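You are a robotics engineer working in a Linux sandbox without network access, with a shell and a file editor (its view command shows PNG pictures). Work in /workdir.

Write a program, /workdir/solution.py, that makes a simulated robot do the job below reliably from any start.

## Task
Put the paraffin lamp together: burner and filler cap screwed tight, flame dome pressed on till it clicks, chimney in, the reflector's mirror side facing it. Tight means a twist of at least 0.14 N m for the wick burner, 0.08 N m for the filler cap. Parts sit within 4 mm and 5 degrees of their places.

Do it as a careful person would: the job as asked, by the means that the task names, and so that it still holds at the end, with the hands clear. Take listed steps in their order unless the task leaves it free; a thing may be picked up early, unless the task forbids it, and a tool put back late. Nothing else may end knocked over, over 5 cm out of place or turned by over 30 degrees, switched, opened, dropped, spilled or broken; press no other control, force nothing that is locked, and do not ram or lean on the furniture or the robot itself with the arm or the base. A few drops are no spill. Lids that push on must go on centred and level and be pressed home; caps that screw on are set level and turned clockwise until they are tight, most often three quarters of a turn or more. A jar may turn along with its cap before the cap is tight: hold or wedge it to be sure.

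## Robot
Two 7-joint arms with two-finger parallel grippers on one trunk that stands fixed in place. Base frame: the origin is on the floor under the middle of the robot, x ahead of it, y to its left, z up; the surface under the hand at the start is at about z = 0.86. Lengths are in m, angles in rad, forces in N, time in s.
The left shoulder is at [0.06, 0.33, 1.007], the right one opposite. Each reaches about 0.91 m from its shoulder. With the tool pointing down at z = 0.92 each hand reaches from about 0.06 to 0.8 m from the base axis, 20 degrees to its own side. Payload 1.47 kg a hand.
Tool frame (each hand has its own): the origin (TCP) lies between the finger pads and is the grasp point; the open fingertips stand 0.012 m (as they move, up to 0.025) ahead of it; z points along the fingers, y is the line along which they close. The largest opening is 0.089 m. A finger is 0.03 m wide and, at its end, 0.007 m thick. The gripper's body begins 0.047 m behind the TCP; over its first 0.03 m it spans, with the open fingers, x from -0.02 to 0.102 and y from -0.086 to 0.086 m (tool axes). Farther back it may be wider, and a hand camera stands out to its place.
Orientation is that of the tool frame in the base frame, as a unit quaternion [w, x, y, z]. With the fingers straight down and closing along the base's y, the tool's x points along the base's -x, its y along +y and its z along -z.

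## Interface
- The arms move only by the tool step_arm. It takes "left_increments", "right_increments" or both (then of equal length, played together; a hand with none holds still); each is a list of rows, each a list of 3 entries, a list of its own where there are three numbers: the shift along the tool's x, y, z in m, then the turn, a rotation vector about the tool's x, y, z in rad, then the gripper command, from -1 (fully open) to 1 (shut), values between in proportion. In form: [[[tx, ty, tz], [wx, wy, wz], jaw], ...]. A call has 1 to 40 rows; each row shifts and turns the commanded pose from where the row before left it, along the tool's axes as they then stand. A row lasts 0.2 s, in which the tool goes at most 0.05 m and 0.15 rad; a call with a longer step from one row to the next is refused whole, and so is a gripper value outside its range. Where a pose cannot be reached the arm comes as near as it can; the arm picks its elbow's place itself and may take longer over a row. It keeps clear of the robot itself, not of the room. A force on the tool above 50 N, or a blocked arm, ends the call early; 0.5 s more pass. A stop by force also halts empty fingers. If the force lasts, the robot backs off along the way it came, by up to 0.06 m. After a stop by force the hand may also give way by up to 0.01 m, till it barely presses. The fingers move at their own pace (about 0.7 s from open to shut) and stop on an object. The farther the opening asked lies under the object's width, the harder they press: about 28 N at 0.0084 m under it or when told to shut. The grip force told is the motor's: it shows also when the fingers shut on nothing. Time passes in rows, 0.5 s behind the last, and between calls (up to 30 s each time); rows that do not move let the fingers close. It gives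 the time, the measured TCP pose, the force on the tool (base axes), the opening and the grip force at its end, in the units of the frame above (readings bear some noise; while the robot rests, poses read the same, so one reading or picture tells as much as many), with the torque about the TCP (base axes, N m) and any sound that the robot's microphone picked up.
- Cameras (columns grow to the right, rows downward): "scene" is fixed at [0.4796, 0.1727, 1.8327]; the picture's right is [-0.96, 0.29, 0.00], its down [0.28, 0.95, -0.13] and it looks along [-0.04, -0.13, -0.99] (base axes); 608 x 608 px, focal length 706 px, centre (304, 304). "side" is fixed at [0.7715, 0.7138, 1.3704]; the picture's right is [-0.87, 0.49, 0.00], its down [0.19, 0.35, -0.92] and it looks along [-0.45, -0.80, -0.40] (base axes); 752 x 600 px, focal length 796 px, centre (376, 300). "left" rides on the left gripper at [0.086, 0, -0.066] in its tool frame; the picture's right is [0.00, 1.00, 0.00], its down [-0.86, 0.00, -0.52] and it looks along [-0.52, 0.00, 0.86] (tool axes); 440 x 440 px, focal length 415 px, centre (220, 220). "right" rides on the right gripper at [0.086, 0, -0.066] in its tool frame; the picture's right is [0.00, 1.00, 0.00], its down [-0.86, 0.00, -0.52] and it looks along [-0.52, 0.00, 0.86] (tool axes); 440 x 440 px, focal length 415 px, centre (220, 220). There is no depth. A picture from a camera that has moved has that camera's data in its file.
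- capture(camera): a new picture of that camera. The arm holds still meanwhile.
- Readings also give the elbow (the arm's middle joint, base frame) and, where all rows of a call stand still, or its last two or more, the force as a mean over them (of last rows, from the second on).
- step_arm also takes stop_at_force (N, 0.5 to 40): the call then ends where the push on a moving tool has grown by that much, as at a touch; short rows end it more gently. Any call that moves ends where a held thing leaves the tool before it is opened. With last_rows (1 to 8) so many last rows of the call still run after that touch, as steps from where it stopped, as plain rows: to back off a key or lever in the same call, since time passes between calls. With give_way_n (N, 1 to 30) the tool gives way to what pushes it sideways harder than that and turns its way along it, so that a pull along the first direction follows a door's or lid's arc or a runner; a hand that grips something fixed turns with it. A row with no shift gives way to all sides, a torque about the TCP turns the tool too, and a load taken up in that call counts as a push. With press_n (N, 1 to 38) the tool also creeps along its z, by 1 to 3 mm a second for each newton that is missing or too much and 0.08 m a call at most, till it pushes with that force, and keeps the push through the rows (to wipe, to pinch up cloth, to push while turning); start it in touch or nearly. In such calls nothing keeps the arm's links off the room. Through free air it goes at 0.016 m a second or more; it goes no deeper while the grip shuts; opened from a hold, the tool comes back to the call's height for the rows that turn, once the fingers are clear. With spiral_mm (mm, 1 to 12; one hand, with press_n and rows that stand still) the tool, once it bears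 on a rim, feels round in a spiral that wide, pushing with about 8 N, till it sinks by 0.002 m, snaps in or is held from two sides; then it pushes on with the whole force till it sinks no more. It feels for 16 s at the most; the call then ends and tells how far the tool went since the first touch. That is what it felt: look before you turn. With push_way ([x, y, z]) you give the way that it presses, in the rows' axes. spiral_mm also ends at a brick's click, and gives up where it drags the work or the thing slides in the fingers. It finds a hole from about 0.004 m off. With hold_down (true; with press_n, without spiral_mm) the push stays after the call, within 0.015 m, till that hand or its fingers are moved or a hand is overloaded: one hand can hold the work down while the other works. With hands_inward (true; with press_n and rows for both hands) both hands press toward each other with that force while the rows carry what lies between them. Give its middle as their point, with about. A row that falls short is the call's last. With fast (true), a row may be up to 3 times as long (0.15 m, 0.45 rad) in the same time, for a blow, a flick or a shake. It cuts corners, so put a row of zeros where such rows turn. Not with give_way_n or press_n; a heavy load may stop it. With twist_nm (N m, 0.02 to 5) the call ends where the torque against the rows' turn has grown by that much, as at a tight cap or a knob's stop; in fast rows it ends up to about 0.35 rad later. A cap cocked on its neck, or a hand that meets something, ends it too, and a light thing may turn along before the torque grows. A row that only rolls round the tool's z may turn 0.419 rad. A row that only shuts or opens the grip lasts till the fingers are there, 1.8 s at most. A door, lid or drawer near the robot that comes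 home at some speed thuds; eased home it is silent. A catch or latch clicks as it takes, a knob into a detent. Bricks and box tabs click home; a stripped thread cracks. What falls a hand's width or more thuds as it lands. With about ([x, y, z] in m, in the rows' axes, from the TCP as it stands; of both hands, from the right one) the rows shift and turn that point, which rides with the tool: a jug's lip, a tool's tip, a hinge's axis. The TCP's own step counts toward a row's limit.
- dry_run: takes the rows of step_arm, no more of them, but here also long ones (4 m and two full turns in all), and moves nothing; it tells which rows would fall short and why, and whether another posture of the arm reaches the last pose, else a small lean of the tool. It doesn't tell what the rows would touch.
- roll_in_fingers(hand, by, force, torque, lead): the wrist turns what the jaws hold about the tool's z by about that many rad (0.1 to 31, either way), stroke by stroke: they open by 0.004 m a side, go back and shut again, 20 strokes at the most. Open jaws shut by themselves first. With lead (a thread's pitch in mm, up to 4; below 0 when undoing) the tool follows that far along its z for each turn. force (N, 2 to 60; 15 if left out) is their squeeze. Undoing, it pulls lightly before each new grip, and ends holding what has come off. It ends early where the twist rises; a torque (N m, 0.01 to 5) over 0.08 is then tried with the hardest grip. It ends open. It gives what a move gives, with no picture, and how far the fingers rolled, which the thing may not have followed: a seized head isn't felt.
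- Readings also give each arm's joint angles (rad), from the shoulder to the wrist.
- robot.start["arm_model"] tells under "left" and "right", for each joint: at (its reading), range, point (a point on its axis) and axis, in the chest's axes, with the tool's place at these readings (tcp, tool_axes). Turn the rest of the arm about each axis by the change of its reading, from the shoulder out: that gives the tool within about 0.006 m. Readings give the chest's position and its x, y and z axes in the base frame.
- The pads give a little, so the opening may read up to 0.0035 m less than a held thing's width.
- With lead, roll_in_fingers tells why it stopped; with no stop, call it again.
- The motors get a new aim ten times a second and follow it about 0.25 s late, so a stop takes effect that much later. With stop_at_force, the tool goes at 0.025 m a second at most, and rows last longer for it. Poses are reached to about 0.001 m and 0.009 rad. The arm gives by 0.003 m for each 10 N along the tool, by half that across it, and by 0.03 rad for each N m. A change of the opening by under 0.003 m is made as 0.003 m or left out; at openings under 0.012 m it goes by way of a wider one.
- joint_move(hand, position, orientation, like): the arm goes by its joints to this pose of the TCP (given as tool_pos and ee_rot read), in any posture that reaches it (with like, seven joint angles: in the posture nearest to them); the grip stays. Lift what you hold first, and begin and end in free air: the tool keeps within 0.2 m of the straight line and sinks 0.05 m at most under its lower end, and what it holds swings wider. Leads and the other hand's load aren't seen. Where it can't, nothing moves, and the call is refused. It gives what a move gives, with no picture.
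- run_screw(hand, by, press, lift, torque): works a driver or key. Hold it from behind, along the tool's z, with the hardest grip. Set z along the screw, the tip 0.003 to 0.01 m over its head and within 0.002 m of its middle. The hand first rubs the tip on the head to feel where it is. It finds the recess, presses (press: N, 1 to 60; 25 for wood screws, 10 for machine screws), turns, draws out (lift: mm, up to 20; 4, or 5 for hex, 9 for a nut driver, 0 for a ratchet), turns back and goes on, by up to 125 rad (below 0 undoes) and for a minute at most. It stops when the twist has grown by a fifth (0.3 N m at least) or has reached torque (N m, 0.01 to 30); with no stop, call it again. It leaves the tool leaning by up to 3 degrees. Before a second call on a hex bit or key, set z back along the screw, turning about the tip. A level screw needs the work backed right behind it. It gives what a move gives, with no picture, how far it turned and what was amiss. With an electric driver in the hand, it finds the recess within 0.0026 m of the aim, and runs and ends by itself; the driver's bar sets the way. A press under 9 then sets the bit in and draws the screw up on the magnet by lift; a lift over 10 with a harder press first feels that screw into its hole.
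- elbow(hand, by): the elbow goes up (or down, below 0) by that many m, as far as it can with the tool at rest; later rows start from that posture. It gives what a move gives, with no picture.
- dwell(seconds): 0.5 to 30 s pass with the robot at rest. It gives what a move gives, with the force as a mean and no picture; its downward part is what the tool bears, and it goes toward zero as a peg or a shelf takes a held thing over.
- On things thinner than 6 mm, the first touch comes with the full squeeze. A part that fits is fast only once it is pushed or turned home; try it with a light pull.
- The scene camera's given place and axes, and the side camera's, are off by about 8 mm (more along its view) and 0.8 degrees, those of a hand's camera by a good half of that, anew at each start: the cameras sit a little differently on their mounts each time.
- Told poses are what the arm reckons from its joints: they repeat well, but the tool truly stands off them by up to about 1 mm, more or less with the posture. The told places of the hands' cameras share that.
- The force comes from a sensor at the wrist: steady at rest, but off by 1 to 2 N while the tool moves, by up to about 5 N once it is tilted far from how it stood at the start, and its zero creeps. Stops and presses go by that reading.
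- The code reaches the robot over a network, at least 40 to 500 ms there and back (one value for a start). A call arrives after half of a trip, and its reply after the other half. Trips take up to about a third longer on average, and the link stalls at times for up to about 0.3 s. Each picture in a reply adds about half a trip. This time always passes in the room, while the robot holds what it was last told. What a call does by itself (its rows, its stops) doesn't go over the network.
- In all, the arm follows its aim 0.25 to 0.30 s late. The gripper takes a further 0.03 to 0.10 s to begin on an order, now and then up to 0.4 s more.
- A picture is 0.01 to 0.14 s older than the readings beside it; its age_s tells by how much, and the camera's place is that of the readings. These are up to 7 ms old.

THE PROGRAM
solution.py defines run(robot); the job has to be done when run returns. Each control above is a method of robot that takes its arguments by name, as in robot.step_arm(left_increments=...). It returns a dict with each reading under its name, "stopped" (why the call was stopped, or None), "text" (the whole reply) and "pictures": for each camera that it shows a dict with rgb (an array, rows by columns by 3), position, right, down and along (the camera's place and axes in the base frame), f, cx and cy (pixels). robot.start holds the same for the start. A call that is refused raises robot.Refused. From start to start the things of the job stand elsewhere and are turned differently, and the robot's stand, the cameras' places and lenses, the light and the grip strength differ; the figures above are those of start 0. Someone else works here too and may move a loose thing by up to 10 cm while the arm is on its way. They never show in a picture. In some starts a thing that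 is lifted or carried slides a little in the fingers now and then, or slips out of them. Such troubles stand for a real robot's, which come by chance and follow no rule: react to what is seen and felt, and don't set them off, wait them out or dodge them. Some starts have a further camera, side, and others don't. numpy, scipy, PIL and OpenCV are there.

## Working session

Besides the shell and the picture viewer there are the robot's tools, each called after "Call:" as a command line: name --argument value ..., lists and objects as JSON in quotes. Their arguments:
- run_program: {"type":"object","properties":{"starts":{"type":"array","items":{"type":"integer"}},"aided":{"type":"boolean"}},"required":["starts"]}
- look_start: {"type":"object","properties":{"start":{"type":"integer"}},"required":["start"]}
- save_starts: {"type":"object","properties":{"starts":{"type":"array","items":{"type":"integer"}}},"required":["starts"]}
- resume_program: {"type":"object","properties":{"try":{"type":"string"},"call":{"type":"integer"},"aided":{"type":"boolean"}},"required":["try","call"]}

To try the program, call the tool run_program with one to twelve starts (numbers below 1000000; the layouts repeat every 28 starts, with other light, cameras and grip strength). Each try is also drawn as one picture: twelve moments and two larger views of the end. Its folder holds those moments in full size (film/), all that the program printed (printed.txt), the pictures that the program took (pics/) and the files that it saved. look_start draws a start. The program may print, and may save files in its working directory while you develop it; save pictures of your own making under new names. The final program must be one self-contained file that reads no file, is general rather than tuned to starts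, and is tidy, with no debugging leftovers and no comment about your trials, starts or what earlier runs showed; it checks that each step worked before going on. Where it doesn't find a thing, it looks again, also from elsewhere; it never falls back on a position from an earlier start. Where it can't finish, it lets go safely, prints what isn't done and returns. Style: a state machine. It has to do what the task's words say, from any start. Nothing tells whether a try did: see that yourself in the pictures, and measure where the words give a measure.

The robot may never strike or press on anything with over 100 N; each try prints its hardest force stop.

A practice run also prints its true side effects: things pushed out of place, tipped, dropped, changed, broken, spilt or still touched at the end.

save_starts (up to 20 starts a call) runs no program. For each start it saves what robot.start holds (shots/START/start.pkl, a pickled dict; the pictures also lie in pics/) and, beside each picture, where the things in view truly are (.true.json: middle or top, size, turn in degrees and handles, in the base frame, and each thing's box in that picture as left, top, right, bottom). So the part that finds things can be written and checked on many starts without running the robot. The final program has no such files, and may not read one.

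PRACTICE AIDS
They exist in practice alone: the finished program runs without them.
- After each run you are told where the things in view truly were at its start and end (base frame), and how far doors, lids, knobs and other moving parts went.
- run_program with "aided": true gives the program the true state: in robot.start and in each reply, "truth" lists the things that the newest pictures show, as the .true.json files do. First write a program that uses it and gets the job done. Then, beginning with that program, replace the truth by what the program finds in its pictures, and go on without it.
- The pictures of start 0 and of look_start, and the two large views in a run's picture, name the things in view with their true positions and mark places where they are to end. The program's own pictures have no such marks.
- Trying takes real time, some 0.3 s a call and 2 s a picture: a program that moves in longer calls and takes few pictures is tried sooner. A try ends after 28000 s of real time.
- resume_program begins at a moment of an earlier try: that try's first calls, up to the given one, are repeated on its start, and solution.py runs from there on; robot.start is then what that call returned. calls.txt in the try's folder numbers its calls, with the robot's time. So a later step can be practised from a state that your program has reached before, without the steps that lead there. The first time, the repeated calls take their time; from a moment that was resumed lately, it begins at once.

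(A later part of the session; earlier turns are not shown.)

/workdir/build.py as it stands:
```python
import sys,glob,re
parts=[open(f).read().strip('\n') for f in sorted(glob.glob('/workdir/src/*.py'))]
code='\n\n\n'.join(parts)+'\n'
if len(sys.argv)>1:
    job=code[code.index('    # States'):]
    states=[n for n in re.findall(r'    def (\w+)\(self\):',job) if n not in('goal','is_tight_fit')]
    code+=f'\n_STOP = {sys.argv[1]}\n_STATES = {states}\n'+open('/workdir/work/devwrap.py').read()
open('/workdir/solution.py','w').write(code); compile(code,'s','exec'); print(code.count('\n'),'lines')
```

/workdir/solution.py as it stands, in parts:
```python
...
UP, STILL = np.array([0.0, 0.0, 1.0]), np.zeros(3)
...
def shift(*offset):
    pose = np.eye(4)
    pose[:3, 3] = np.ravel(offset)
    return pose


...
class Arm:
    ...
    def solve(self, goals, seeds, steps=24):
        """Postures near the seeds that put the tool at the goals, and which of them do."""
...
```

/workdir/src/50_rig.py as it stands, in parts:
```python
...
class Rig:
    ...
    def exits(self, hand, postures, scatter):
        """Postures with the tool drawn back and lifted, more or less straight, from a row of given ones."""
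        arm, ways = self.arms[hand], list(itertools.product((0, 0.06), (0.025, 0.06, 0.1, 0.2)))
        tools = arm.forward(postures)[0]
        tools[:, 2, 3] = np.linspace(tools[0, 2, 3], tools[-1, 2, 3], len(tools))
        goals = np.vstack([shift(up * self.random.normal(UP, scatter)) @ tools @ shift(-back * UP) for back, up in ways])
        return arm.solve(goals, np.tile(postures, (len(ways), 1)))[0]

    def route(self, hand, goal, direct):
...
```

```bash
cd /workdir && python - <<'E'
p='src/50_rig.py'
s=open(p).read()
old="""        goals = np.vstack([shift(up * self.random.normal(UP, scatter)) @ tools @ shift(-back * UP) for back, up in ways])
        return arm.solve(goals, np.tile(postures, (len(ways), 1)))[0]
"""
new="""        goals = [shift(up * self.random.normal(UP, scatter)) @ tools @ shift(-back * UP) for back, up in ways]
        return arm.solve(np.vstack(goals), np.tile(postures, (len(ways), 1)))[0]
"""
assert old in s
open(p,'w').write(s.replace(old,new))
E
python build.py; awk 'length>120' solution.py | wc -l; grep -n "open(\|print(\|_STOP\|truth\|time\." solution.py; cat src/20_shapes.py src/40_vision.py src/42_colours.py
```

```text
2144 lines
0
1181:        def is_open(a, b):
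1185:        if direct and is_open(start, goal):
1345:            if (a, b) not in checked and not is_open(nodes[a], nodes[b]):
1841:                print(f"Setback: {trouble}.")
2140:        print("Not done: " + ", ".join(missing) + "." if missing else "The lamp is together.")
# --------------------------------------------------------------------------
# The lamp: shapes in mm, each part's frame at its foot with z up its axis
# --------------------------------------------------------------------------

BOARD_TOP = TABLE + 12 * MM
TANK_TOP = 54.7 * MM
STAND = shift(0.081, 0.155, 0)
FILLER = shift(0, -0.058, 0)
SOCKET = shift(0.062, 0, 0)
PITCH = 2 * MM
PICK_GAP, DROP_GAP = 14 * MM, 7 * MM

Grasp = namedtuple("Grasp", "pose width cost")
Thread = namedtuple("Thread", "tip needed aim")


class Part(Thing):
    """A loose part of the lamp.

    size: its width as a patch of colour; tilts: the ways it can rest, as (degrees, directions to try);
    steady: the tilts in which it may be set down; seat: its final pose on its host;
    travel: how much higher it stands until it is fastened; hint: where to look first when it is missing;
    sag: how far it could slide down in the fingers and still be held.
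    """

    def __init__(self, name, bodies, *, colour, size, tilts, steady, grasps, host, seat, travel=0.0, thread=None,
                 clicks=False, spins=circle(24), **more):
        super().__init__(name, bodies, **more)
        self.colour, self.size, self.host, self.seat, self.travel = colour, size, host, seat, travel
        self.thread, self.clicks, self.spins, self.is_round = thread, clicks, spins, len(spins) > 1
        self.skin = np.vstack([body.surface(4 * MM) for body in bodies])
        self.grasps = [grasp for grasp in grasps if self.admits(grasp)]
        self.rests = [self.resting(yaw(way) @ pitch(np.radians(tilt))) for tilt, ways in tilts for way in circle(ways)]
        self.steady = [self.resting(yaw(way) @ pitch(np.radians(tilt)))
                       for tilt in steady for way in circle(8 if tilt % 180 else 1)]
        self.lost = self.mounted = self.fastened = self.done = False
        self.hint, self.sag = None, self.radius / 2

    def place(self):
        """Where it belongs as the lamp stands now."""
        return shift(0, 0, 0 if self.fastened else self.travel) @ self.host.pose @ self.seat

    def resting(self, attitude):
        """The pose in this attitude with the middle over the origin and the lowest point level with it."""
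        return shift(*-self.centre(attitude)[:2], -carry(attitude, self.skin)[:, 2].min()) @ attitude

    def leans(self):
        """Poses in which it might lean on something."""
        angles = itertools.product(circle(24), np.radians(np.arange(15, 166, 15)), circle(1 if self.is_round else 14))
        return [self.resting(yaw(way) @ pitch(tilt) @ yaw(spin)) for way, tilt, spin in angles
                if self.is_round or abs(tilt - np.pi / 2) < 0.6]

    def admits(self, grasp):
        """Whether the hand can come to this grasp without brushing the part."""
        stages = [(grasp.width, 0.0, -1 * MM)] + [(grasp.width + DROP_GAP, back, 1 * MM) for back in (0, 0.02, 0.04)]
        for width, back, margin in stages:
            gripper = Gripper.at(width)
            points = carry(grasp.pose @ shift(0, 0, -back), gripper.points)
            if (self.distance(points, np.eye(4), guards=False) - gripper.pads).min() < margin:
                return False
        return True

    def respun(self, pose):
        """The same pose of a round part, spun about its axis so that its y is level."""
        if not self.is_round or abs(pose[2, 2]) > 0.998:
            return pose
        return pose @ yaw(np.arctan2(pose[2, 1], pose[2, 0]))

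    def misfit(self, pose, goal):
        """How far a pose is from a goal: sideways, in height, and in angle."""
        offset = pose[:3, 3] - goal[:3, 3]
        angle = angle_between(pose[:3, 2], goal[:3, 2]) if self.is_round else norm(rotation_vector(inv(goal) @ pose))
        return norm(offset[:2]), offset[2], angle


def band_grasps(low, high, radius, floor, top, belly, cost=0.0):
    """Grasps across a round band (all in mm), with the tool leaning any way against the axis, or a little beside it.

    The fingertips stay above floor, or, coming from the foot, below top; in some of the grasps
    they also stay short of belly, where the table is when the part lies on its side.
    """
    line = np.outer(np.linspace(low, high, 9), UP) * MM
    tips = grid(0.035, MM, np.eye(3)[::2]) + line[4]
    grasps = {}
    for degrees, aside in [(degrees, 0) for degrees in range(-165, 181, 15)] + [(0, -8), (0, 8)]:
        lean = np.radians(degrees)
        axes = pitch(np.pi - lean)
        across, _, along = np.moveaxis((line - tips[:, None]) @ axes[:3, :3], -1, 0)
        inset = np.minimum(0.015 - np.abs(across), np.minimum(-along, 0.036 + along))
        hold = np.clip(inset / 0.008, 0, 1).mean(1) - 3 * np.hypot(across[:, 4] - aside * MM, along[:, 4] + 0.012)
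        corners = (tips[:, None] + np.outer([-0.0155, 0.0155], axes[:3, 0])) / MM
        for spare, reach in itertools.product((0, 4), (np.inf, belly - 2.5)):
            if abs(lean) < 1.6:
                allowed = corners[..., 2].min(1) >= floor + spare
            else:
                allowed = corners[..., 2].max(1) <= top - 2.5 - spare
            allowed &= (np.sign(lean) * corners[..., 0]).max(1) <= reach
            best = np.where(allowed, hold, -1).argmax()
            if allowed[best] and inset[best].max() > 3 * MM:
                pose = shift(tips[best]) @ axes @ shift(0, 0, -fingertip(2 * radius * MM))
                grasps[lean, best] = Grasp(pose, 2 * radius * MM, cost + 1.5 * (1 - hold[best]) + 0.1 * abs(aside))
    return list(grasps.values())


def end_grasps(length, cost):
    """Grasps on the two ends of a short round part, with the tips beyond its axis."""
    return [Grasp(shift(0, 0, length / 2) @ pitch(np.pi / 2) @ yaw(flip) @ shift(0, 0, beyond * MM - fingertip(length)),
                  length, cost - 0.3 * beyond) for flip in (-np.pi / 2, np.pi / 2) for beyond in (2, 5, 9)]


def disc_grasps(centre, thickness, depth, skews, cost):
    """Grasps on the faces of an upright disc, from its top and its sides, with the tips this far from its centre."""
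    grasps = []
    for place, skew, flip in itertools.product(np.radians(np.arange(-90, 91, 15)), skews, (0, np.pi)):
        pinch = centre @ turn(place, 0, 0) @ shift(0, 0, depth + 0.008)
        tool = pinch @ turn(np.pi + skew, 0, 0) @ yaw(np.pi / 2 + flip) @ shift(0, 0, 0.008 - fingertip(thickness))
        grasps.append(Grasp(tool, thickness, cost + 0.2 * abs(place) + 0.3 * abs(skew)))
    return grasps


def stem_grasps(width, heights, cost):
    """Grasps on the edges of a flat stem, from front and back; the farther the tips reach past it, the surer."""
    ways = [(0, beyond) for beyond in (-0.6, 0.3, 1.2, 2, 4, 8)] + list(itertools.product((-1, -0.5, 0.5, 1), (0, 5)))
    return [Grasp(shift(0, 0, height) @ pitch(side) @ shift(0, 0, beyond * MM) @ pitch(lean) @ yaw(flip)
                  @ shift(0, 0, -fingertip(width)),
                  width, cost + 0.6 * max(5 - beyond - 6 * abs(lean), 0) + 40 * abs(height - 0.03))
            for height in heights for side in (-np.pi / 2, np.pi / 2) for flip in (0, np.pi) for lean, beyond in ways]


def make_board():
    plate = Block((-120, 120), (-220, 220), (-12, 0), lines=lambda a, b: min(a[2], b[2]) > -1)
    return Thing("board", [plate, Block((-14.3, 14.3), (-22.4, 22.4), (0, 28), STAND)])


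def make_tank():
    return Thing("tank", [
        Lathe([(0, 0), (79.7, 0), (79.7, 46.3), (71.6, 54.7), (0, 54.7)], (1, 2, 3), (1,)),
        Lathe([(0, 54), (16.5, 54), (16.5, 66.7), (14.4, 68.5), (0, 68.5)], (3,), (1,)),
        Lathe([(0, 54), (9.3, 54), (9.3, 66.7), (6.9, 68.5), (0, 68.5)], (3,), (1,), FILLER),
        Block((-5.3, 5.3), (-13.3, 13.3), (54.7, 80.7), SOCKET)])


def make_parts(tank):
    """The parts in the order in which they go on."""
    on_tank, on_burner = shift(0, 0, TANK_TOP), shift(0, 0, 31 * MM)
    burner = Part(
        "wick burner",
        [Lathe([(0, 14), (18.4, 14), (18.4, 0), (21.1, 0), (21.1, 21), (28.8, 27.3), (28.8, 43), (26.5, 43),
                (26.5, 31), (13.5, 31), (13.5, 38), (5.9, 38), (5.9, 49), (3.8, 49), (3.8, 53), (0, 53)],
               (2, 3, 5, 6, 7, 9, 10, 14), (3, 4, 5, 11))],
        guards=[Lathe([(20, 9), (34.5, 9), (34.5, 23.3), (20, 23.3)])], colour="brass", size=0.05,
        tilts=[(0, 1), (22, 8), (75, 16), (158, 8)], steady=[0, 75, 158],
        grasps=band_grasps(27.3, 43, 28.8, 25.5, 50, 28.8) + band_grasps(0, 8, 21.1, 0, 10, 21.1, 3.0),
        host=tank, seat=on_tank, travel=6.7 * MM, thread=Thread(30 * MM, 0.14, 0.28))
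    cap = Part(
        "filler cap", [Lathe([(0, 14), (10.8, 14), (10.8, 0), (13.3, 0), (13.3, 17.7), (0, 18)], (2, 3, 4), (3,))],
        colour="brass", size=0.025, tilts=[(0, 1), (31, 8), (90, 12), (149, 8), (180, 1)], steady=[0, 90, 180],
        grasps=band_grasps(0, 18, 13.3, 2.5, 18, 13.3) + end_grasps(18 * MM, 6.0),
        host=tank, seat=FILLER @ on_tank, travel=5.6 * MM, thread=Thread(7 * MM, 0.08, 0.16))
    dome = Part(
        "flame dome",
        [Lathe([(14.8, 0), (16.5, 0), (16.5, 21), (14.4, 26.8), (7, 30), (7, 28), (13, 25), (14.8, 20)],
               (0, 1, 3, 4), (1, 2))],
        colour="pale", size=0.03, tilts=[(0, 1), (26, 8), (90, 16), (154, 8), (180, 1)], steady=[0, 90, 180],
        grasps=(band_grasps(0, 20, 16.5, 12, 30, 16.5) + band_grasps(0, 20, 16.5, 2.5, 30, 16.5)
                + end_grasps(30 * MM, 6.0)),
        host=burner, seat=on_burner, travel=2 * MM, clicks=True)
    chimney = Part(
        "chimney",
        [Lathe([(22, 0), (24.9, 0), (24.9, 18.5), (29.2, 40), (29.5, 55), (18.9, 100.5), (18.4, 165),
                (15.4, 165), (15.9, 100), (26.5, 55), (26.2, 40), (22, 18.5)], (1, 6, 7), (1, 2, 3, 4, 5))],
        glass=True, colour="pale", size=0.05, tilts=[(0, 1), (96, 36)], steady=[0, 96],
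        grasps=(band_grasps(104, 132, 18.8, 101, 175, 21) + band_grasps(132, 162, 18.5, 101, 175, 18.5, 0.3)
                + band_grasps(40, 56, 29.4, 22, 175, 29.4, 0.2) + band_grasps(0, 8, 24.9, 0, 175, 24.9, 2.0)),
        host=burner, seat=on_burner)
    reflector = Part(
        "reflector",
        [Block((-2, 2), (-9.8, 9.8), (0, 122)),
         Lathe([(0, 2), (18, 3), (36, 6), (51.8, 11), (49.1, 11.7), (0, 11.7)], (3, 4), (1, 2),
               shift(0, 0, 0.105) @ pitch(-np.pi / 2), weight=0.3)],
        colour="red", size=0.09, tilts=[(90, 24), (-90, 24)], steady=[90, -90], spins=[0.0],
        grasps=(disc_grasps(shift(-4.8 * MM, 0, 0.105), 13.7 * MM, -6 * MM, [0], 0.0)
                + disc_grasps(shift(-8.2 * MM, 0, 0.105), 7 * MM, 24 * MM, [-0.5, 0, 0.5], 2.0)
                + stem_grasps(19.6 * MM, (-0.003, 0.008, 0.02, 0.035, 0.07, 0.1), 1.5)),
        host=tank, seat=SOCKET @ on_tank)
    return [burner, cap, dome, chimney, reflector]
# --------------------------------------------------------------------------
# Vision: fitting the edges of known shapes to pictures
# --------------------------------------------------------------------------

class Estimate:
    """A pose that a fit may change: shifts and turns in the pivot's frame, each with its spread."""

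    def __init__(self, sigma, base=np.eye(4), pivot=np.eye(4)):
        self.sigma, self.base, self.pivot = np.array(sigma, float), base, pivot
        self.change = np.zeros(6)

    @property
    def frame(self):
        return self.pivot @ shift(self.change[:3])

    @property
    def pose(self):
        return self.frame @ turn(self.change[3:]) @ inv(self.pivot) @ self.base


def sample(image, pixels):
    pixels = pixels.astype(np.float32)
    return cv2.remap(image, pixels[..., 0], pixels[..., 1], cv2.INTER_LINEAR, borderMode=cv2.BORDER_REPLICATE)


class View:
    """A picture, its camera, and the robot's parts that stood in its way."""
    OPPONENT = np.array([[0.33, 0.8, 0.4], [0.33, -0.8, 0.4], [0.33, 0.0, -0.8]], np.float32)
    SLACK = np.array([0.8 * MM] * 3 + [0.002] * 3)

    def __init__(self, picture, mount, hands=(), balls=np.zeros((0, 4))):
        self.rgb, self.mount, self.hands, self.balls = picture["rgb"], mount, hands, balls
        left, _, right = np.linalg.svd(np.column_stack([picture[key] for key in ("right", "down", "along")]))
        self.told = shift(picture["position"])
        self.told[:3, :3] = left @ right
        self.slack = Estimate(self.SLACK, pivot=shift(picture["position"]))
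        self.focal, self.middle = picture["f"], np.array([picture["cx"], picture["cy"]]) - 0.5
        self.tones = cv2.GaussianBlur(self.rgb.astype(np.float32) @ self.OPPONENT, (0, 0), 0.7)
        self.grains, self.masks = {}, None
        self.update()

    def update(self):
        self.pose = self.slack.pose @ self.told @ self.mount.pose
        self.eye = self.pose[:3, 3]

    def project(self, points):
        local = (points - self.eye) @ self.pose[:3, :3]
        return self.middle + self.focal * local[..., :2] / np.maximum(local[..., 2:], 1e-3)

    def shows(self, pixels, border=3):
        return ((pixels > border) & (pixels < np.array(self.rgb.shape[1::-1]) - 1 - border)).all(-1)

    def pixel_size(self, point):
        return norm(point - self.eye) / self.focal

    def ground(self, pixels, height):
        """Where the pixels' rays meet a level plane."""
        pixels = np.atleast_2d(pixels)
        rays = np.c_[(pixels - self.middle) / self.focal, np.ones(len(pixels))] @ self.pose[:3, :3].T
        return self.eye + rays * (height - self.eye[2]) / rays[:, 2:]

    def hidden(self, points, others=()):
        return concealed(points, self.eye, self.hands, self.balls, [thing for thing in others if not thing.glass])

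    def grain(self, blur):
        """At each pixel, how clear an edge is and which way it runs (as a doubled angle)."""
        if blur not in self.grains:
            tones = cv2.GaussianBlur(self.tones, (0, 0), blur / 3)
            dy, dx = np.gradient(tones * (1 + blur) ** 0.5, axis=(0, 1))
            tensor = np.dstack([(dx * dx - dy * dy).sum(2), 2 * (dx * dy).sum(2), (dx * dx + dy * dy).sum(2)])
            tensor = cv2.GaussianBlur(tensor, (0, 0), blur * 0.6)
            self.grains[blur] = np.pad(tensor[1:-1, 1:-1, :2] / (tensor[1:-1, 1:-1, 2:] + 60), ((1, 1), (1, 1), (0, 0)))
        return self.grains[blur]

    def normals(self, points, tangents):
        along = unit(self.project(points + 1e-4 * tangents) - self.project(points))
        return along[:, ::-1] * [1, -1]

    def votes(self, points, tangents, offsets, blur):
        """For each offset and point: how clearly an edge runs along the tangent there, and whether it is in view."""
        x, y = self.normals(points, tangents).T
        pixels = self.project(points + offsets[:, None])
        grain, shown = sample(self.grain(blur), pixels), self.shows(pixels)
        return shown * (grain[..., 0] * (x * x - y * y) + grain[..., 1] * 2 * x * y), shown

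    def match(self, points, tangents, reach):
        """The picture's edge nearest to each model point: its pixel, normal and weight."""
        pixels, normals = self.project(points), self.normals(points, tangents)
        steps = np.arange(-reach - 1, reach + 1.01, 0.5)
        lines = pixels[:, None] + steps[:, None] * normals[:, None]
        tones = sum(sample(self.tones, lines + side * normals[:, None, ::-1] * [1, -1]) for side in (-1.2, 0, 1.2)) / 3
        slope, steps = norm(tones[:, 2:] - tones[:, :-2], axis=2), steps[2:-2]
        peaks = (slope[:, 1:-1] >= slope[:, 2:]) & (slope[:, 1:-1] > slope[:, :-2])
        merit = peaks * np.sqrt(slope[:, 1:-1]) * np.exp(-0.5 * (steps / (0.6 * reach)) ** 2)
        best = merit.argmax(1)
        before, peak, after = (slope[np.arange(len(best)), best + k] for k in range(3))
        offset = steps[best] + np.clip(0.25 * (before - after) / np.minimum(before - 2 * peak + after, -1e-6), -1, 1)
        weight = (merit.max(1) > 0) * peak ** 2 / (peak ** 2 + 25) * self.shows(pixels)
        return pixels + offset[:, None] * normals, normals, weight


def concealed(points, eye, hands, balls, things):
    """Which of the points lie behind one of the hands, the arms' balls or the things."""
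    ways, offsets = unit(eye - points), balls[:, :3] - points[:, None]
    along = np.clip((offsets * ways[:, None]).sum(2), 0, norm(eye - points, axis=1)[:, None])
    hidden = (norm(offsets - along[..., None] * ways[:, None], axis=2) < balls[:, 3]).any(1)
    for hand, pose in hands:
        hidden |= hand.hides(points, eye, pose, margin=1 * MM)
    for thing in things:
        hidden |= thing.hides(points, eye)
    return hidden


def visible_edges(thing, pose, view, others=()):
    """The thing's edges that this view shows, in the thing's own frame."""
    points, tangents = thing.edges(pose, view.eye, 3 * view.pixel_size(thing.centre(pose)))
    placed = carry(pose, points)
    seen = view.shows(view.project(placed))
    seen[seen] = ~view.hidden(placed[seen], [other for other in others if other is not thing])
    return points[seen], tangents[seen]


def leverage(frame, points, gradients):
    """How residuals with these gradients change when the points shift and turn in the frame."""
    local = gradients @ frame[:3, :3]
    return np.c_[local, np.cross(carry(inv(frame), points), local)]


def insight(thing, pose, eye, hands, balls, others):
    """What a picture from this eye tells about the thing's pose, as an information matrix."""
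    points, tangents = thing.edges(pose, eye, 4 * MM)
    points, tangents = carry(pose, points), tangents @ pose[:3, :3].T
    gradients = np.cross(tangents, unit(points - eye)) / (0.004 * norm(pose[:3, 3] - eye))
    rows = leverage(pose, points, gradients)[~concealed(points, eye, hands, balls, others)]
    return rows.T @ rows


def doubt(information):
    """How uncertain a thing's foot and the direction of its axis are with this information, as a length."""
    variances = np.diag(inv(information + np.diag(np.repeat([0.004, 0.1], 3) ** -2)))
    return np.sqrt(variances[:3].sum() + 0.05 ** 2 * variances[3:5].sum())


def fit(subjects, views, others=(), reaches=(6, 4, 3, 2), cameras=()):
    """Moves the estimates of {thing: Estimate} until the things' edges lie on the pictures' edges.

    Cameras names what else may move: the "slack" of each view, the "mount" of each camera.
    """
    unknowns = list(dict.fromkeys([*subjects.values(), *(getattr(v, c) for c in cameras for v in views)]))
    columns = {unknown: slice(6 * i, 6 * i + 6) for i, unknown in enumerate(unknowns)}
    sigma = np.concatenate([unknown.sigma for unknown in unknowns])
    for reach in reaches:
        edges = {(thing, view): visible_edges(thing, estimate.pose, view, others)
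                 for thing, estimate in subjects.items() for view in views}
        for _ in range(3):
            matrix = np.eye(len(sigma))
            vector = np.concatenate([unknown.change for unknown in unknowns]) / np.maximum(sigma, 1e-9)
            for (thing, view), (points, tangents) in edges.items():
                if len(points) < 3:
                    continue
                estimate = subjects[thing]
                pose = estimate.pose
                points, tangents = carry(pose, points), tangents @ pose[:3, :3].T
                targets, normals, weights = view.match(points, tangents, reach)
                pixels, depth = view.project(points), (points - view.eye) @ view.pose[:3, 2]
                residuals = ((pixels - targets) * normals).sum(1)
                gradients = np.c_[view.focal * normals, ((view.middle - pixels) * normals).sum(1)]
                gradients = gradients @ view.pose[:3, :3].T / depth[:, None]
                jacobian = np.zeros((len(points), len(sigma)))
                jacobian[:, columns[estimate]] = leverage(estimate.frame, points, gradients)
                for unknown, frame in ((view.slack, view.slack.frame), (view.mount, view.pose)):
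                    if unknown in columns:
                        jacobian[:, columns[unknown]] = -leverage(frame, points, gradients)
                jacobian *= sigma
                weighted = jacobian.T * weights / (1 + (3 * residuals / reach) ** 2)
                matrix += weighted @ jacobian
                vector += weighted @ residuals
            step = -sigma * np.linalg.solve(matrix, vector)
            for unknown in unknowns:
                unknown.change += step[columns[unknown]]
            for view in views:
                view.update()
def tints(view):
    """For each pixel: how warm, how green and how bright it is, as logarithms."""
    red, green, blue = np.moveaxis(cv2.GaussianBlur(view.rgb.astype(np.float32), (0, 0), 0.8) + 6, -1, 0)
    return np.dstack([np.log(red / blue), np.log(green / np.sqrt(red * blue)), np.log(green)])


def red_pixels(view):
    red, green, blue = np.moveaxis(view.rgb.astype(np.float32), -1, 0)
    return (red - green > 0.2 * (red + green + blue)) & (green - blue < 0.25 * (red - green))


class Palette:
    """One camera's colours of the board and the table, by which its pixels are sorted."""

    def __init__(self, views, bench):
        places = grid(0.28, 0.01) + bench.board.pose[:3, 3]
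        places[:, 2] = bench.support(places)
        seen = {TABLE: [], BOARD_TOP: []}
        for view in views:
            pixels = view.project(places)
            clear = view.shows(pixels) & ~view.hidden(places + 2 * MM * UP, [bench.tank])
            colours = sample(tints(view), pixels[None])[0]
            for height in seen:
                seen[height].append(colours[clear & (places[:, 2] == height)])
        self.board = np.median(np.vstack(seen[BOARD_TOP]), axis=0)
        self.table = np.median(np.vstack(seen[TABLE]), axis=0) - self.board

    def sort(self, view, board):
        """Masks of bare ground and of the parts' colours."""
        warm, green, bright = np.moveaxis(tints(view) - self.board.astype(np.float32), -1, 0)
        rough = np.hypot(*np.gradient(cv2.GaussianBlur(bright, (0, 0), 0.7)))
        pixels = np.indices(warm.shape)[::-1].reshape(2, -1).T
        on_board = (board.distance(view.ground(pixels, BOARD_TOP)) < 2 * MM).reshape(warm.shape)
        table = ((np.abs(warm - self.table[0]) < 0.2) & (np.abs(green - self.table[1]) < 0.035)
                 & (bright > self.table[2] - 0.9) & (rough < 0.06))
        slab = on_board & (np.abs(warm) < 0.1) & (np.abs(green) < 0.025) & (rough < 0.035)
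        bare = (table & ~on_board) | slab
        patches, _ = ndimage.label(ndimage.binary_opening(bare, iterations=2))
        wide = np.bincount(patches.ravel()) * view.pixel_size(board.pose[:3, 3]) ** 2 > 0.07 ** 2
        return {"bare": (patches > 0) & wide[patches], "red": red_pixels(view),
                "brass": ~bare & (green > 0.045) & (green < 0.25) & (warm > 0.55),
                "pale": ~bare & (np.abs(warm - 0.05) < 0.25) & (np.abs(green + 0.02) < 0.07)}
```

Call:
run_program --starts '[135,136,137,138,139,140,141,142,143,144,145,146]'

```text
start 135: the program ran to its end; ended at 816 s after 407 calls; force stops 0; side effects: none; picture: runs/024_start135/film.png
truly, at the start (base frame, m): lamp chimney middle [0.5, 0.234, 0.954], turned 81.0 degrees; lamp reflector middle [0.645, 0.18, 0.95], turned -90.0 degrees; filler cap middle [0.587, 0.156, 0.881], turned -8.0 degrees; wick burner middle [0.646, -0.129, 0.898], turned 52.0 degrees; flame dome middle [0.69, 0.065, 0.887], turned 94.0 degrees; lamp tank middle [0.547, 0.025, 0.913], turned -90.0 degrees; lamp board middle [0.572, 0.025, 0.88], turned -90.0 degrees
truly, at the end (base frame, m): lamp chimney middle [0.549, 0.025, 1.04], turned 49.0 degrees; lamp reflector middle [0.604, 0.024, 1.004], turned -91.0 degrees; filler cap middle [0.548, -0.033, 0.936], turned -124.0 degrees; wick burner middle [0.548, 0.022, 0.954], turned 1.0 degrees; flame dome middle [0.548, 0.025, 0.973], turned 94.0 degrees
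truly, parts that move: nut cracker lever turns from -75 (shut) to 4 (open) degrees: -75 at the start, -75 to -75 on the way, -75 at the end
The lamp is together.

start 136: the program ran to its end; ended at 1133 s after 563 calls; force stops 0; side effects: none; picture: runs/024_start136/film.png
truly, at the start (base frame, m): lamp chimney middle [0.311, 0.132, 0.886], turned -96.0 degrees; lamp reflector middle [0.645, 0.13, 0.95], turned -90.0 degrees; filler cap middle [0.65, -0.22, 0.881], turned -96.0 degrees; wick burner middle [0.551, 0.149, 0.898], turned -119.0 degrees; flame dome middle [0.558, -0.222, 0.887], turned -117.0 degrees; lamp tank middle [0.547, -0.025, 0.913], turned -90.0 degrees; lamp board middle [0.572, -0.025, 0.88], turned -90.0 degrees
truly, at the end (base frame, m): lamp chimney middle [0.549, -0.025, 1.04], turned 90.0 degrees; lamp reflector middle [0.604, -0.025, 1.004], turned -91.0 degrees; filler cap middle [0.548, -0.083, 0.936], turned -121.0 degrees; wick burner middle [0.55, -0.027, 0.954], turned 32.0 degrees; flame dome middle [0.548, -0.025, 0.973], turned 89.0 degrees
truly, parts that move: nut cracker lever turns from -75 (shut) to 4 (open) degrees: -75 at the start, -75 to -75 on the way, -75 at the end; filter tap turns from 0 (shut) to 90 (open) degrees: 0 at the start, 0 to 0 on the way, 0 at the end; pressing cup slides from 0 (shut) to 82 (open) mm: -0 at the start, -0 to -0 on the way, -0 at the end
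Setback: the flame dome does not go in.
The lamp is together.

start 137: the program ran to its end; ended at 1101 s after 472 calls; force stops 0; side effects: none; picture: runs/024_start137/film.png
truly, at the start (base frame, m): lamp chimney middle [0.479, 0.115, 0.954], turned 87.0 degrees; lamp reflector middle [0.595, 0.13, 0.95], turned -90.0 degrees; filler cap middle [0.594, -0.259, 0.875], turned 29.0 degrees; wick burner middle [0.378, -0.224, 0.892], turned 101.0 degrees; flame dome middle [0.622, -0.025, 0.887], turned 108.0 degrees; lamp tank middle [0.497, -0.025, 0.913], turned -90.0 degrees; wiping cloth middle [0.493, -0.483, 0.863], its own corners [[0.415, -0.399, 0.866], [0.41, -0.556, 0.863], [0.567, -0.564, 0.865], [0.572, -0.406, 0.863]], 100% lying open; mug middle [0.636, -0.447, 0.906], turned -70.0 degrees; lamp board middle [0.522, -0.025, 0.88], turned -90.0 degrees; soda bottle middle [0.76, -0.2, 0.96], turned -90.0 degrees
truly, at the end (base frame, m): lamp chimney middle [0.499, -0.026, 1.04], turned 74.0 degrees; lamp reflector middle [0.553, -0.027, 1.004], turned -91.0 degrees; filler cap middle [0.497, -0.084, 0.936], turned 179.0 degrees; wick burner middle [0.501, -0.026, 0.954], turned 100.0 degrees; flame dome middle [0.498, -0.026, 0.973], turned 124.0 degrees
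truly, parts that move: nut cracker lever turns from -75 (shut) to 4 (open) degrees: -75 at the start, -75 to -75 on the way, -75 at the end; filter tap turns from 0 (shut) to 90 (open) degrees: 0 at the start, 0 to 0 on the way, 0 at the end; soda maker head turns from 0 (shut) to 80 (open) degrees: 80 at the start, 80 to 80 on the way, 80 at the end; pressing cup slides from 0 (shut) to 82 (open) mm: -0 at the start, -0 to -0 on the way, -0 at the end
The lamp is together.

start 138: the program ran to its end; ended at 1033 s after 445 calls; force stops 0; side effects: none; picture: runs/024_start138/film.png
truly, at the start (base frame, m): lamp chimney middle [0.508, 0.289, 0.886], turned 178.0 degrees; lamp reflector middle [0.645, 0.08, 0.95], turned -90.0 degrees; filler cap middle [0.705, -0.107, 0.875], turned 155.0 degrees; wick burner middle [0.493, -0.267, 0.898], turned -103.0 degrees; flame dome middle [0.663, -0.257, 0.887], turned -89.0 degrees; lamp tank middle [0.547, -0.075, 0.913], turned -90.0 degrees; lamp board middle [0.572, -0.075, 0.88], turned -90.0 degrees
truly, at the end (base frame, m): lamp chimney middle [0.549, -0.075, 1.04], turned 134.0 degrees; lamp reflector middle [0.604, -0.075, 1.004], turned -91.0 degrees; filler cap middle [0.548, -0.132, 0.936], turned 151.0 degrees; wick burner middle [0.548, -0.071, 0.954], turned -161.0 degrees; flame dome middle [0.549, -0.074, 0.973], turned -89.0 degrees
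truly, parts that move: nut cracker lever turns from -75 (shut) to 4 (open) degrees: -75 at the start, -75 to -75 on the way, -75 at the end; pressing cup slides from 0 (shut) to 82 (open) mm: -0 at the start, -0 to -0 on the way, -0 at the end
The lamp is together.

start 139: the program ran to its end; ended at 1129 s after 501 calls; force stops 0; side effects: none; picture: runs/024_start139/film.png
truly, at the start (base frame, m): lamp chimney middle [0.529, 0.109, 0.954], turned -166.0 degrees; lamp reflector middle [0.645, 0.13, 0.95], turned -90.0 degrees; filler cap middle [0.685, 0.112, 0.881], turned 66.0 degrees; wick burner middle [0.531, -0.215, 0.898], turned -15.0 degrees; flame dome middle [0.691, -0.225, 0.887], turned -57.0 degrees; coffee caddy middle [0.615, 0.52, 0.903], turned -90.0 degrees; lamp tank middle [0.547, -0.025, 0.913], turned -90.0 degrees; lamp board middle [0.572, -0.025, 0.88], turned -90.0 degrees
truly, at the end (base frame, m): lamp chimney middle [0.55, -0.025, 1.04], turned 119.0 degrees; lamp reflector middle [0.604, -0.026, 1.004], turned -91.0 degrees; filler cap middle [0.548, -0.083, 0.936], turned 32.0 degrees; wick burner middle [0.548, -0.027, 0.954], turned -19.0 degrees; flame dome middle [0.549, -0.025, 0.973], turned 78.0 degrees
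truly, parts that move: nut cracker lever turns from -75 (shut) to 4 (open) degrees: -75 at the start, -75 to -75 on the way, -75 at the end
The lamp is together.

start 140: the program ran to its end; ended at 961 s after 444 calls; force stops 0; side effects: none; picture: runs/024_start140/film.png
truly, at the start (base frame, m): lamp chimney middle [0.474, 0.283, 0.954], turned -158.0 degrees; lamp reflector middle [0.595, 0.23, 0.95], turned -90.0 degrees; filler cap middle [0.689, -0.075, 0.869], turned -75.0 degrees; wick burner middle [0.505, -0.113, 0.898], turned 146.0 degrees; flame dome middle [0.433, -0.164, 0.88], turned -8.0 degrees; lamp tank middle [0.497, 0.075, 0.913], turned -90.0 degrees; lamp board middle [0.522, 0.075, 0.88], turned -90.0 degrees; wiping cloth middle [0.493, -0.383, 0.863], its own corners [[0.415, -0.299, 0.866], [0.41, -0.456, 0.863], [0.567, -0.464, 0.865], [0.572, -0.306, 0.863]], 100% lying open; mug middle [0.636, -0.347, 0.906], turned -70.0 degrees
truly, at the end (base frame, m): lamp chimney middle [0.498, 0.074, 1.04], turned -172.0 degrees; lamp reflector middle [0.553, 0.072, 1.004], turned -91.0 degrees; filler cap middle [0.498, 0.015, 0.936], turned 133.0 degrees; wick burner middle [0.499, 0.075, 0.954], turned 169.0 degrees; flame dome middle [0.498, 0.073, 0.973], turned -29.0 degrees
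truly, parts that move: filter tap turns from 0 (shut) to 90 (open) degrees: 0 at the start, 0 to 0 on the way, 0 at the end; nut cracker lever turns from -75 (shut) to 4 (open) degrees: -75 at the start, -75 to -75 on the way, -75 at the end
The lamp is together.

start 141: the program ran to its end; ended at 847 s after 417 calls; force stops 0; side effects: none; picture: runs/024_start141/film.png
truly, at the start (base frame, m): lamp chimney middle [0.618, 0.151, 0.954], turned -76.0 degrees; lamp reflector middle [0.695, 0.13, 0.95], turned -90.0 degrees; filler cap middle [0.71, -0.059, 0.881], turned -38.0 degrees; wick burner middle [0.528, -0.241, 0.898], turned -13.0 degrees; flame dome middle [0.599, -0.207, 0.887], turned -19.0 degrees; coffee caddy middle [0.665, 0.52, 0.903], turned -90.0 degrees; lamp tank middle [0.597, -0.025, 0.913], turned -90.0 degrees; lamp board middle [0.622, -0.025, 0.88], turned -90.0 degrees
truly, at the end (base frame, m): lamp chimney middle [0.599, -0.026, 1.04], turned -148.0 degrees; lamp reflector middle [0.653, -0.026, 1.004], turned -91.0 degrees; filler cap middle [0.598, -0.083, 0.937], turned -108.0 degrees; wick burner middle [0.601, -0.026, 0.954], turned 78.0 degrees; flame dome middle [0.598, -0.025, 0.973], turned 72.0 degrees
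truly, parts that move: nut cracker lever turns from -75 (shut) to 4 (open) degrees: -75 at the start, -75 to -75 on the way, -75 at the end; pressing cup slides from 0 (shut) to 82 (open) mm: -0 at the start, -0 to -0 on the way, -0 at the end
The lamp is together.

start 142: the program ran to its end; ended at 860 s after 415 calls; force stops 0; side effects: none; picture: runs/024_start142/film.png
truly, at the start (base frame, m): lamp chimney middle [0.361, 0.178, 0.886], turned 86.0 degrees; lamp reflector middle [0.695, 0.18, 0.95], turned -90.0 degrees; filler cap middle [0.638, 0.213, 0.881], turned -11.0 degrees; wick burner middle [0.538, -0.214, 0.892], turned -9.0 degrees; flame dome middle [0.695, -0.211, 0.881], turned -137.0 degrees; lamp tank middle [0.597, 0.025, 0.913], turned -90.0 degrees; coffee caddy middle [0.665, 0.57, 0.903], turned -90.0 degrees; lamp board middle [0.622, 0.025, 0.88], turned -90.0 degrees
truly, at the end (base frame, m): lamp chimney middle [0.598, 0.025, 1.04], turned -75.0 degrees; lamp reflector middle [0.653, 0.024, 1.004], turned -91.0 degrees; filler cap middle [0.597, -0.034, 0.936], turned -42.0 degrees; wick burner middle [0.6, 0.023, 0.954], turned 46.0 degrees; flame dome middle [0.598, 0.024, 0.973], turned -89.0 degrees
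truly, parts that move: nut cracker lever turns from -75 (shut) to 4 (open) degrees: -75 at the start, -75 to -75 on the way, -75 at the end; filter tap turns from 0 (shut) to 90 (open) degrees: 0 at the start, 0 to 0 on the way, 0 at the end; pressing cup slides from 0 (shut) to 82 (open) mm: -0 at the start, -0 to -0 on the way, -0 at the end
The lamp is together.

start 143: the program ran to its end; ended at 947 s after 448 calls; force stops 0; side effects: none; picture: runs/024_start143/film.png
truly, at the start (base frame, m): lamp chimney middle [0.81, 0.002, 0.887], turned 125.0 degrees; lamp reflector middle [0.645, 0.23, 0.95], turned -90.0 degrees; filler cap middle [0.691, -0.062, 0.881], turned 111.0 degrees; wick burner middle [0.545, -0.17, 0.892], turned 141.0 degrees; flame dome middle [0.642, -0.227, 0.877], turned 167.0 degrees; lamp tank middle [0.547, 0.075, 0.913], turned -90.0 degrees; lamp board middle [0.572, 0.075, 0.88], turned -90.0 degrees; wiping cloth middle [0.543, -0.383, 0.863], its own corners [[0.465, -0.299, 0.866], [0.46, -0.456, 0.863], [0.617, -0.464, 0.865], [0.622, -0.306, 0.863]], 100% lying open; mug middle [0.686, -0.347, 0.906], turned -70.0 degrees
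truly, at the end (base frame, m): lamp chimney middle [0.548, 0.073, 1.04], turned 63.0 degrees; lamp reflector middle [0.603, 0.072, 1.004], turned -90.0 degrees; filler cap middle [0.547, 0.015, 0.937], turned 39.0 degrees; wick burner middle [0.547, 0.076, 0.954], turned -166.0 degrees; flame dome middle [0.548, 0.073, 0.973], turned 0.0 degrees
truly, parts that move: nut cracker lever turns from -75 (shut) to 4 (open) degrees: -75 at the start, -75 to -75 on the way, -75 at the end; filter tap turns from 0 (shut) to 90 (open) degrees: 0 at the start, 0 to 0 on the way, 0 at the end; soda maker head turns from 0 (shut) to 80 (open) degrees: 80 at the start, 80 to 80 on the way, 80 at the end; pressing cup slides from 0 (shut) to 82 (open) mm: -0 at the start, -0 to -0 on the way, -0 at the end
The lamp is together.

start 144: the program ran to its end; ended at 934 s after 404 calls; force stops 0; side effects: none; picture: runs/024_start144/film.png
truly, at the start (base frame, m): lamp chimney middle [0.459, -0.178, 0.954], turned -5.0 degrees; lamp reflector middle [0.645, 0.13, 0.95], turned -90.0 degrees; filler cap middle [0.485, 0.112, 0.881], turned -13.0 degrees; wick burner middle [0.716, -0.122, 0.892], turned -7.0 degrees; flame dome middle [0.708, -0.215, 0.881], turned 19.0 degrees; lamp tank middle [0.547, -0.025, 0.913], turned -90.0 degrees; lamp board middle [0.572, -0.025, 0.88], turned -90.0 degrees
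truly, at the end (base frame, m): lamp chimney middle [0.548, -0.025, 1.04], turned -18.0 degrees; lamp reflector middle [0.603, -0.026, 1.004], turned -91.0 degrees; filler cap middle [0.547, -0.083, 0.937], turned -42.0 degrees; wick burner middle [0.547, -0.027, 0.954], turned -8.0 degrees; flame dome middle [0.548, -0.025, 0.973], turned -31.0 degrees
truly, parts that move: nut cracker lever turns from -75 (shut) to 4 (open) degrees: -75 at the start, -75 to -75 on the way, -75 at the end; filter tap turns from 0 (shut) to 90 (open) degrees: 0 at the start, 0 to 0 on the way, 0 at the end
The lamp is together.

start 145: the program ran to its end; ended at 893 s after 411 calls; force stops 0; side effects: none; picture: runs/024_start145/film.png
truly, at the start (base frame, m): lamp chimney middle [0.499, 0.42, 0.887], turned -168.0 degrees; lamp reflector middle [0.595, 0.23, 0.95], turned -90.0 degrees; filler cap middle [0.655, 0.061, 0.875], turned -110.0 degrees; wick burner middle [0.607, -0.06, 0.898], turned -124.0 degrees; flame dome middle [0.573, -0.144, 0.887], turned 0.0 degrees; lamp tank middle [0.497, 0.075, 0.913], turned -90.0 degrees; lamp board middle [0.522, 0.075, 0.88], turned -90.0 degrees; wiping cloth middle [0.493, -0.383, 0.863], its own corners [[0.415, -0.299, 0.866], [0.41, -0.456, 0.863], [0.567, -0.464, 0.865], [0.572, -0.306, 0.863]], 100% lying open; mug middle [0.636, -0.347, 0.906], turned -70.0 degrees; soda bottle middle [0.76, -0.1, 0.96], turned -90.0 degrees
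truly, at the end (base frame, m): lamp chimney middle [0.498, 0.073, 1.04], turned 95.0 degrees; lamp reflector middle [0.553, 0.073, 1.004], turned -90.0 degrees; filler cap middle [0.498, 0.015, 0.936], turned -22.0 degrees; wick burner middle [0.501, 0.075, 0.954], turned 121.0 degrees; flame dome middle [0.498, 0.073, 0.973], turned 61.0 degrees
truly, parts that move: nut cracker lever turns from -75 (shut) to 4 (open) degrees: -75 at the start, -75 to -75 on the way, -75 at the end; pressing cup slides from 0 (shut) to 82 (open) mm: -0 at the start, -0 to -0 on the way, -0 at the end
The lamp is together.

start 146: the program ran to its end; ended at 922 s after 438 calls; force stops 0; side effects: none; picture: runs/024_start146/film.png
truly, at the start (base frame, m): lamp chimney middle [0.457, 0.149, 0.954], turned 77.0 degrees; lamp reflector middle [0.645, 0.13, 0.95], turned -90.0 degrees; filler cap middle [0.484, -0.18, 0.881], turned 25.0 degrees; wick burner middle [0.508, -0.27, 0.886], turned -69.0 degrees; flame dome middle [0.663, -0.16, 0.887], turned 58.0 degrees; lamp tank middle [0.547, -0.025, 0.913], turned -90.0 degrees; lamp board middle [0.572, -0.025, 0.88], turned -90.0 degrees
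truly, at the end (base frame, m): lamp chimney middle [0.547, -0.025, 1.04], turned 74.0 degrees; lamp reflector middle [0.602, -0.026, 1.004], turned -92.0 degrees; filler cap middle [0.546, -0.083, 0.936], turned 29.0 degrees; wick burner middle [0.547, -0.028, 0.954], turned -11.0 degrees; flame dome middle [0.547, -0.025, 0.973], turned 28.0 degrees
truly, parts that move: nut cracker lever turns from -75 (shut) to 4 (open) degrees: -75 at the start, -75 to -75 on the way, -75 at the end; filter tap turns from 0 (shut) to 90 (open) degrees: 0 at the start, 0 to 0 on the way, 0 at the end
The lamp is together.
```

```bash
cd /workdir && cp solution.py work/bak/solution_run024.py && ls runs/024_start136 && head -c 1500 runs/024_start136/calls.txt; echo; for d in runs/024_start*; do echo $d $(grep -ci 'thud' $d/calls.txt) $(grep -ci 'left the tool' $d/calls.txt) $(grep -ci 'click\|snap' $d/calls.txt) $(grep -ci 'crack' $d/calls.txt); done
```

```text
calls.txt
film
film.png
pics
printed.txt
solution.py
1 4.6 s joint_move
2 6.8 s joint_move
3 9.0 s joint_move
4 10.1 s dwell
5 10.2 s capture
6 10.3 s capture
7 10.5 s capture
8 15.7 s joint_move
9 17.9 s joint_move
10 19.0 s dwell
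11 19.1 s capture
12 23.3 s joint_move
13 26.5 s joint_move
14 27.6 s dwell
15 27.7 s capture
16 31.8 s joint_move
17 32.9 s dwell
18 33.0 s capture
19 35.7 s joint_move
20 36.9 s dwell
21 37.0 s capture
22 40.0 s joint_move
23 41.8 s joint_move
24 44.0 s joint_move
25 46.3 s joint_move
26 47.4 s dwell
27 47.5 s capture
28 51.4 s joint_move
29 54.3 s joint_move
30 55.5 s dwell
31 55.6 s capture
32 59.8 s joint_move
33 60.9 s dwell
34 61.0 s capture
35 63.2 s joint_move
36 64.3 s dwell
37 64.4 s capture
38 82.3 s joint_move
39 83.4 s dwell
40 83.5 s capture
41 87.0 s joint_move
42 88.1 s dwell
43 88.2 s capture
44 90.9 s joint_move
45 92.7 s joint_move
46 93.8 s dwell
47 93.9 s capture
48 97.1 s joint_move
49 100.0 s joint_move
50 101.1 s dwell
51 101.2 s capture
52 109.6 s joint_move
53 110.7 s dwell
54 110.8 s capture
55 127.3 s joint_move
56 128.2 s joint_move
57 129.3 s dwell
58 129.4 s capture
59 133.7 s joint_move
60 136.3 s joint_move
61 138.9 s joint_move
62 140.0 s dwell
63 140.1 s capture
64 150.0 s joint_move
65 152.8 s joint_move
66 153.8 s dwell
67 153.9 s capture
68 159.6 s joint_move
69 161.9 s joint_move
70 162.9 s dwell
71 163.0 s capture
72 173.2 s joint_move
73 174.3 s dwell
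74 174.4 s capture
75 179.6 s joint_move
76 180.7 s dwell
77 180.8 s capture
78 186.4 s joint_move
79 188.9 s
runs/024_start135 0 0 0 0
runs/024_start136 0 0 0 0
runs/024_start137 0 0 0 0
runs/024_start138 0 0 0 0
runs/024_start139 0 0 0 0
runs/024_start140 0 0 0 0
runs/024_start141 0 0 0 0
runs/024_start142 0 0 0 0
runs/024_start143 0 0 0 0
runs/024_start144 0 0 0 0
runs/024_start145 0 0 0 0
runs/024_start146 0 0 0 0
```

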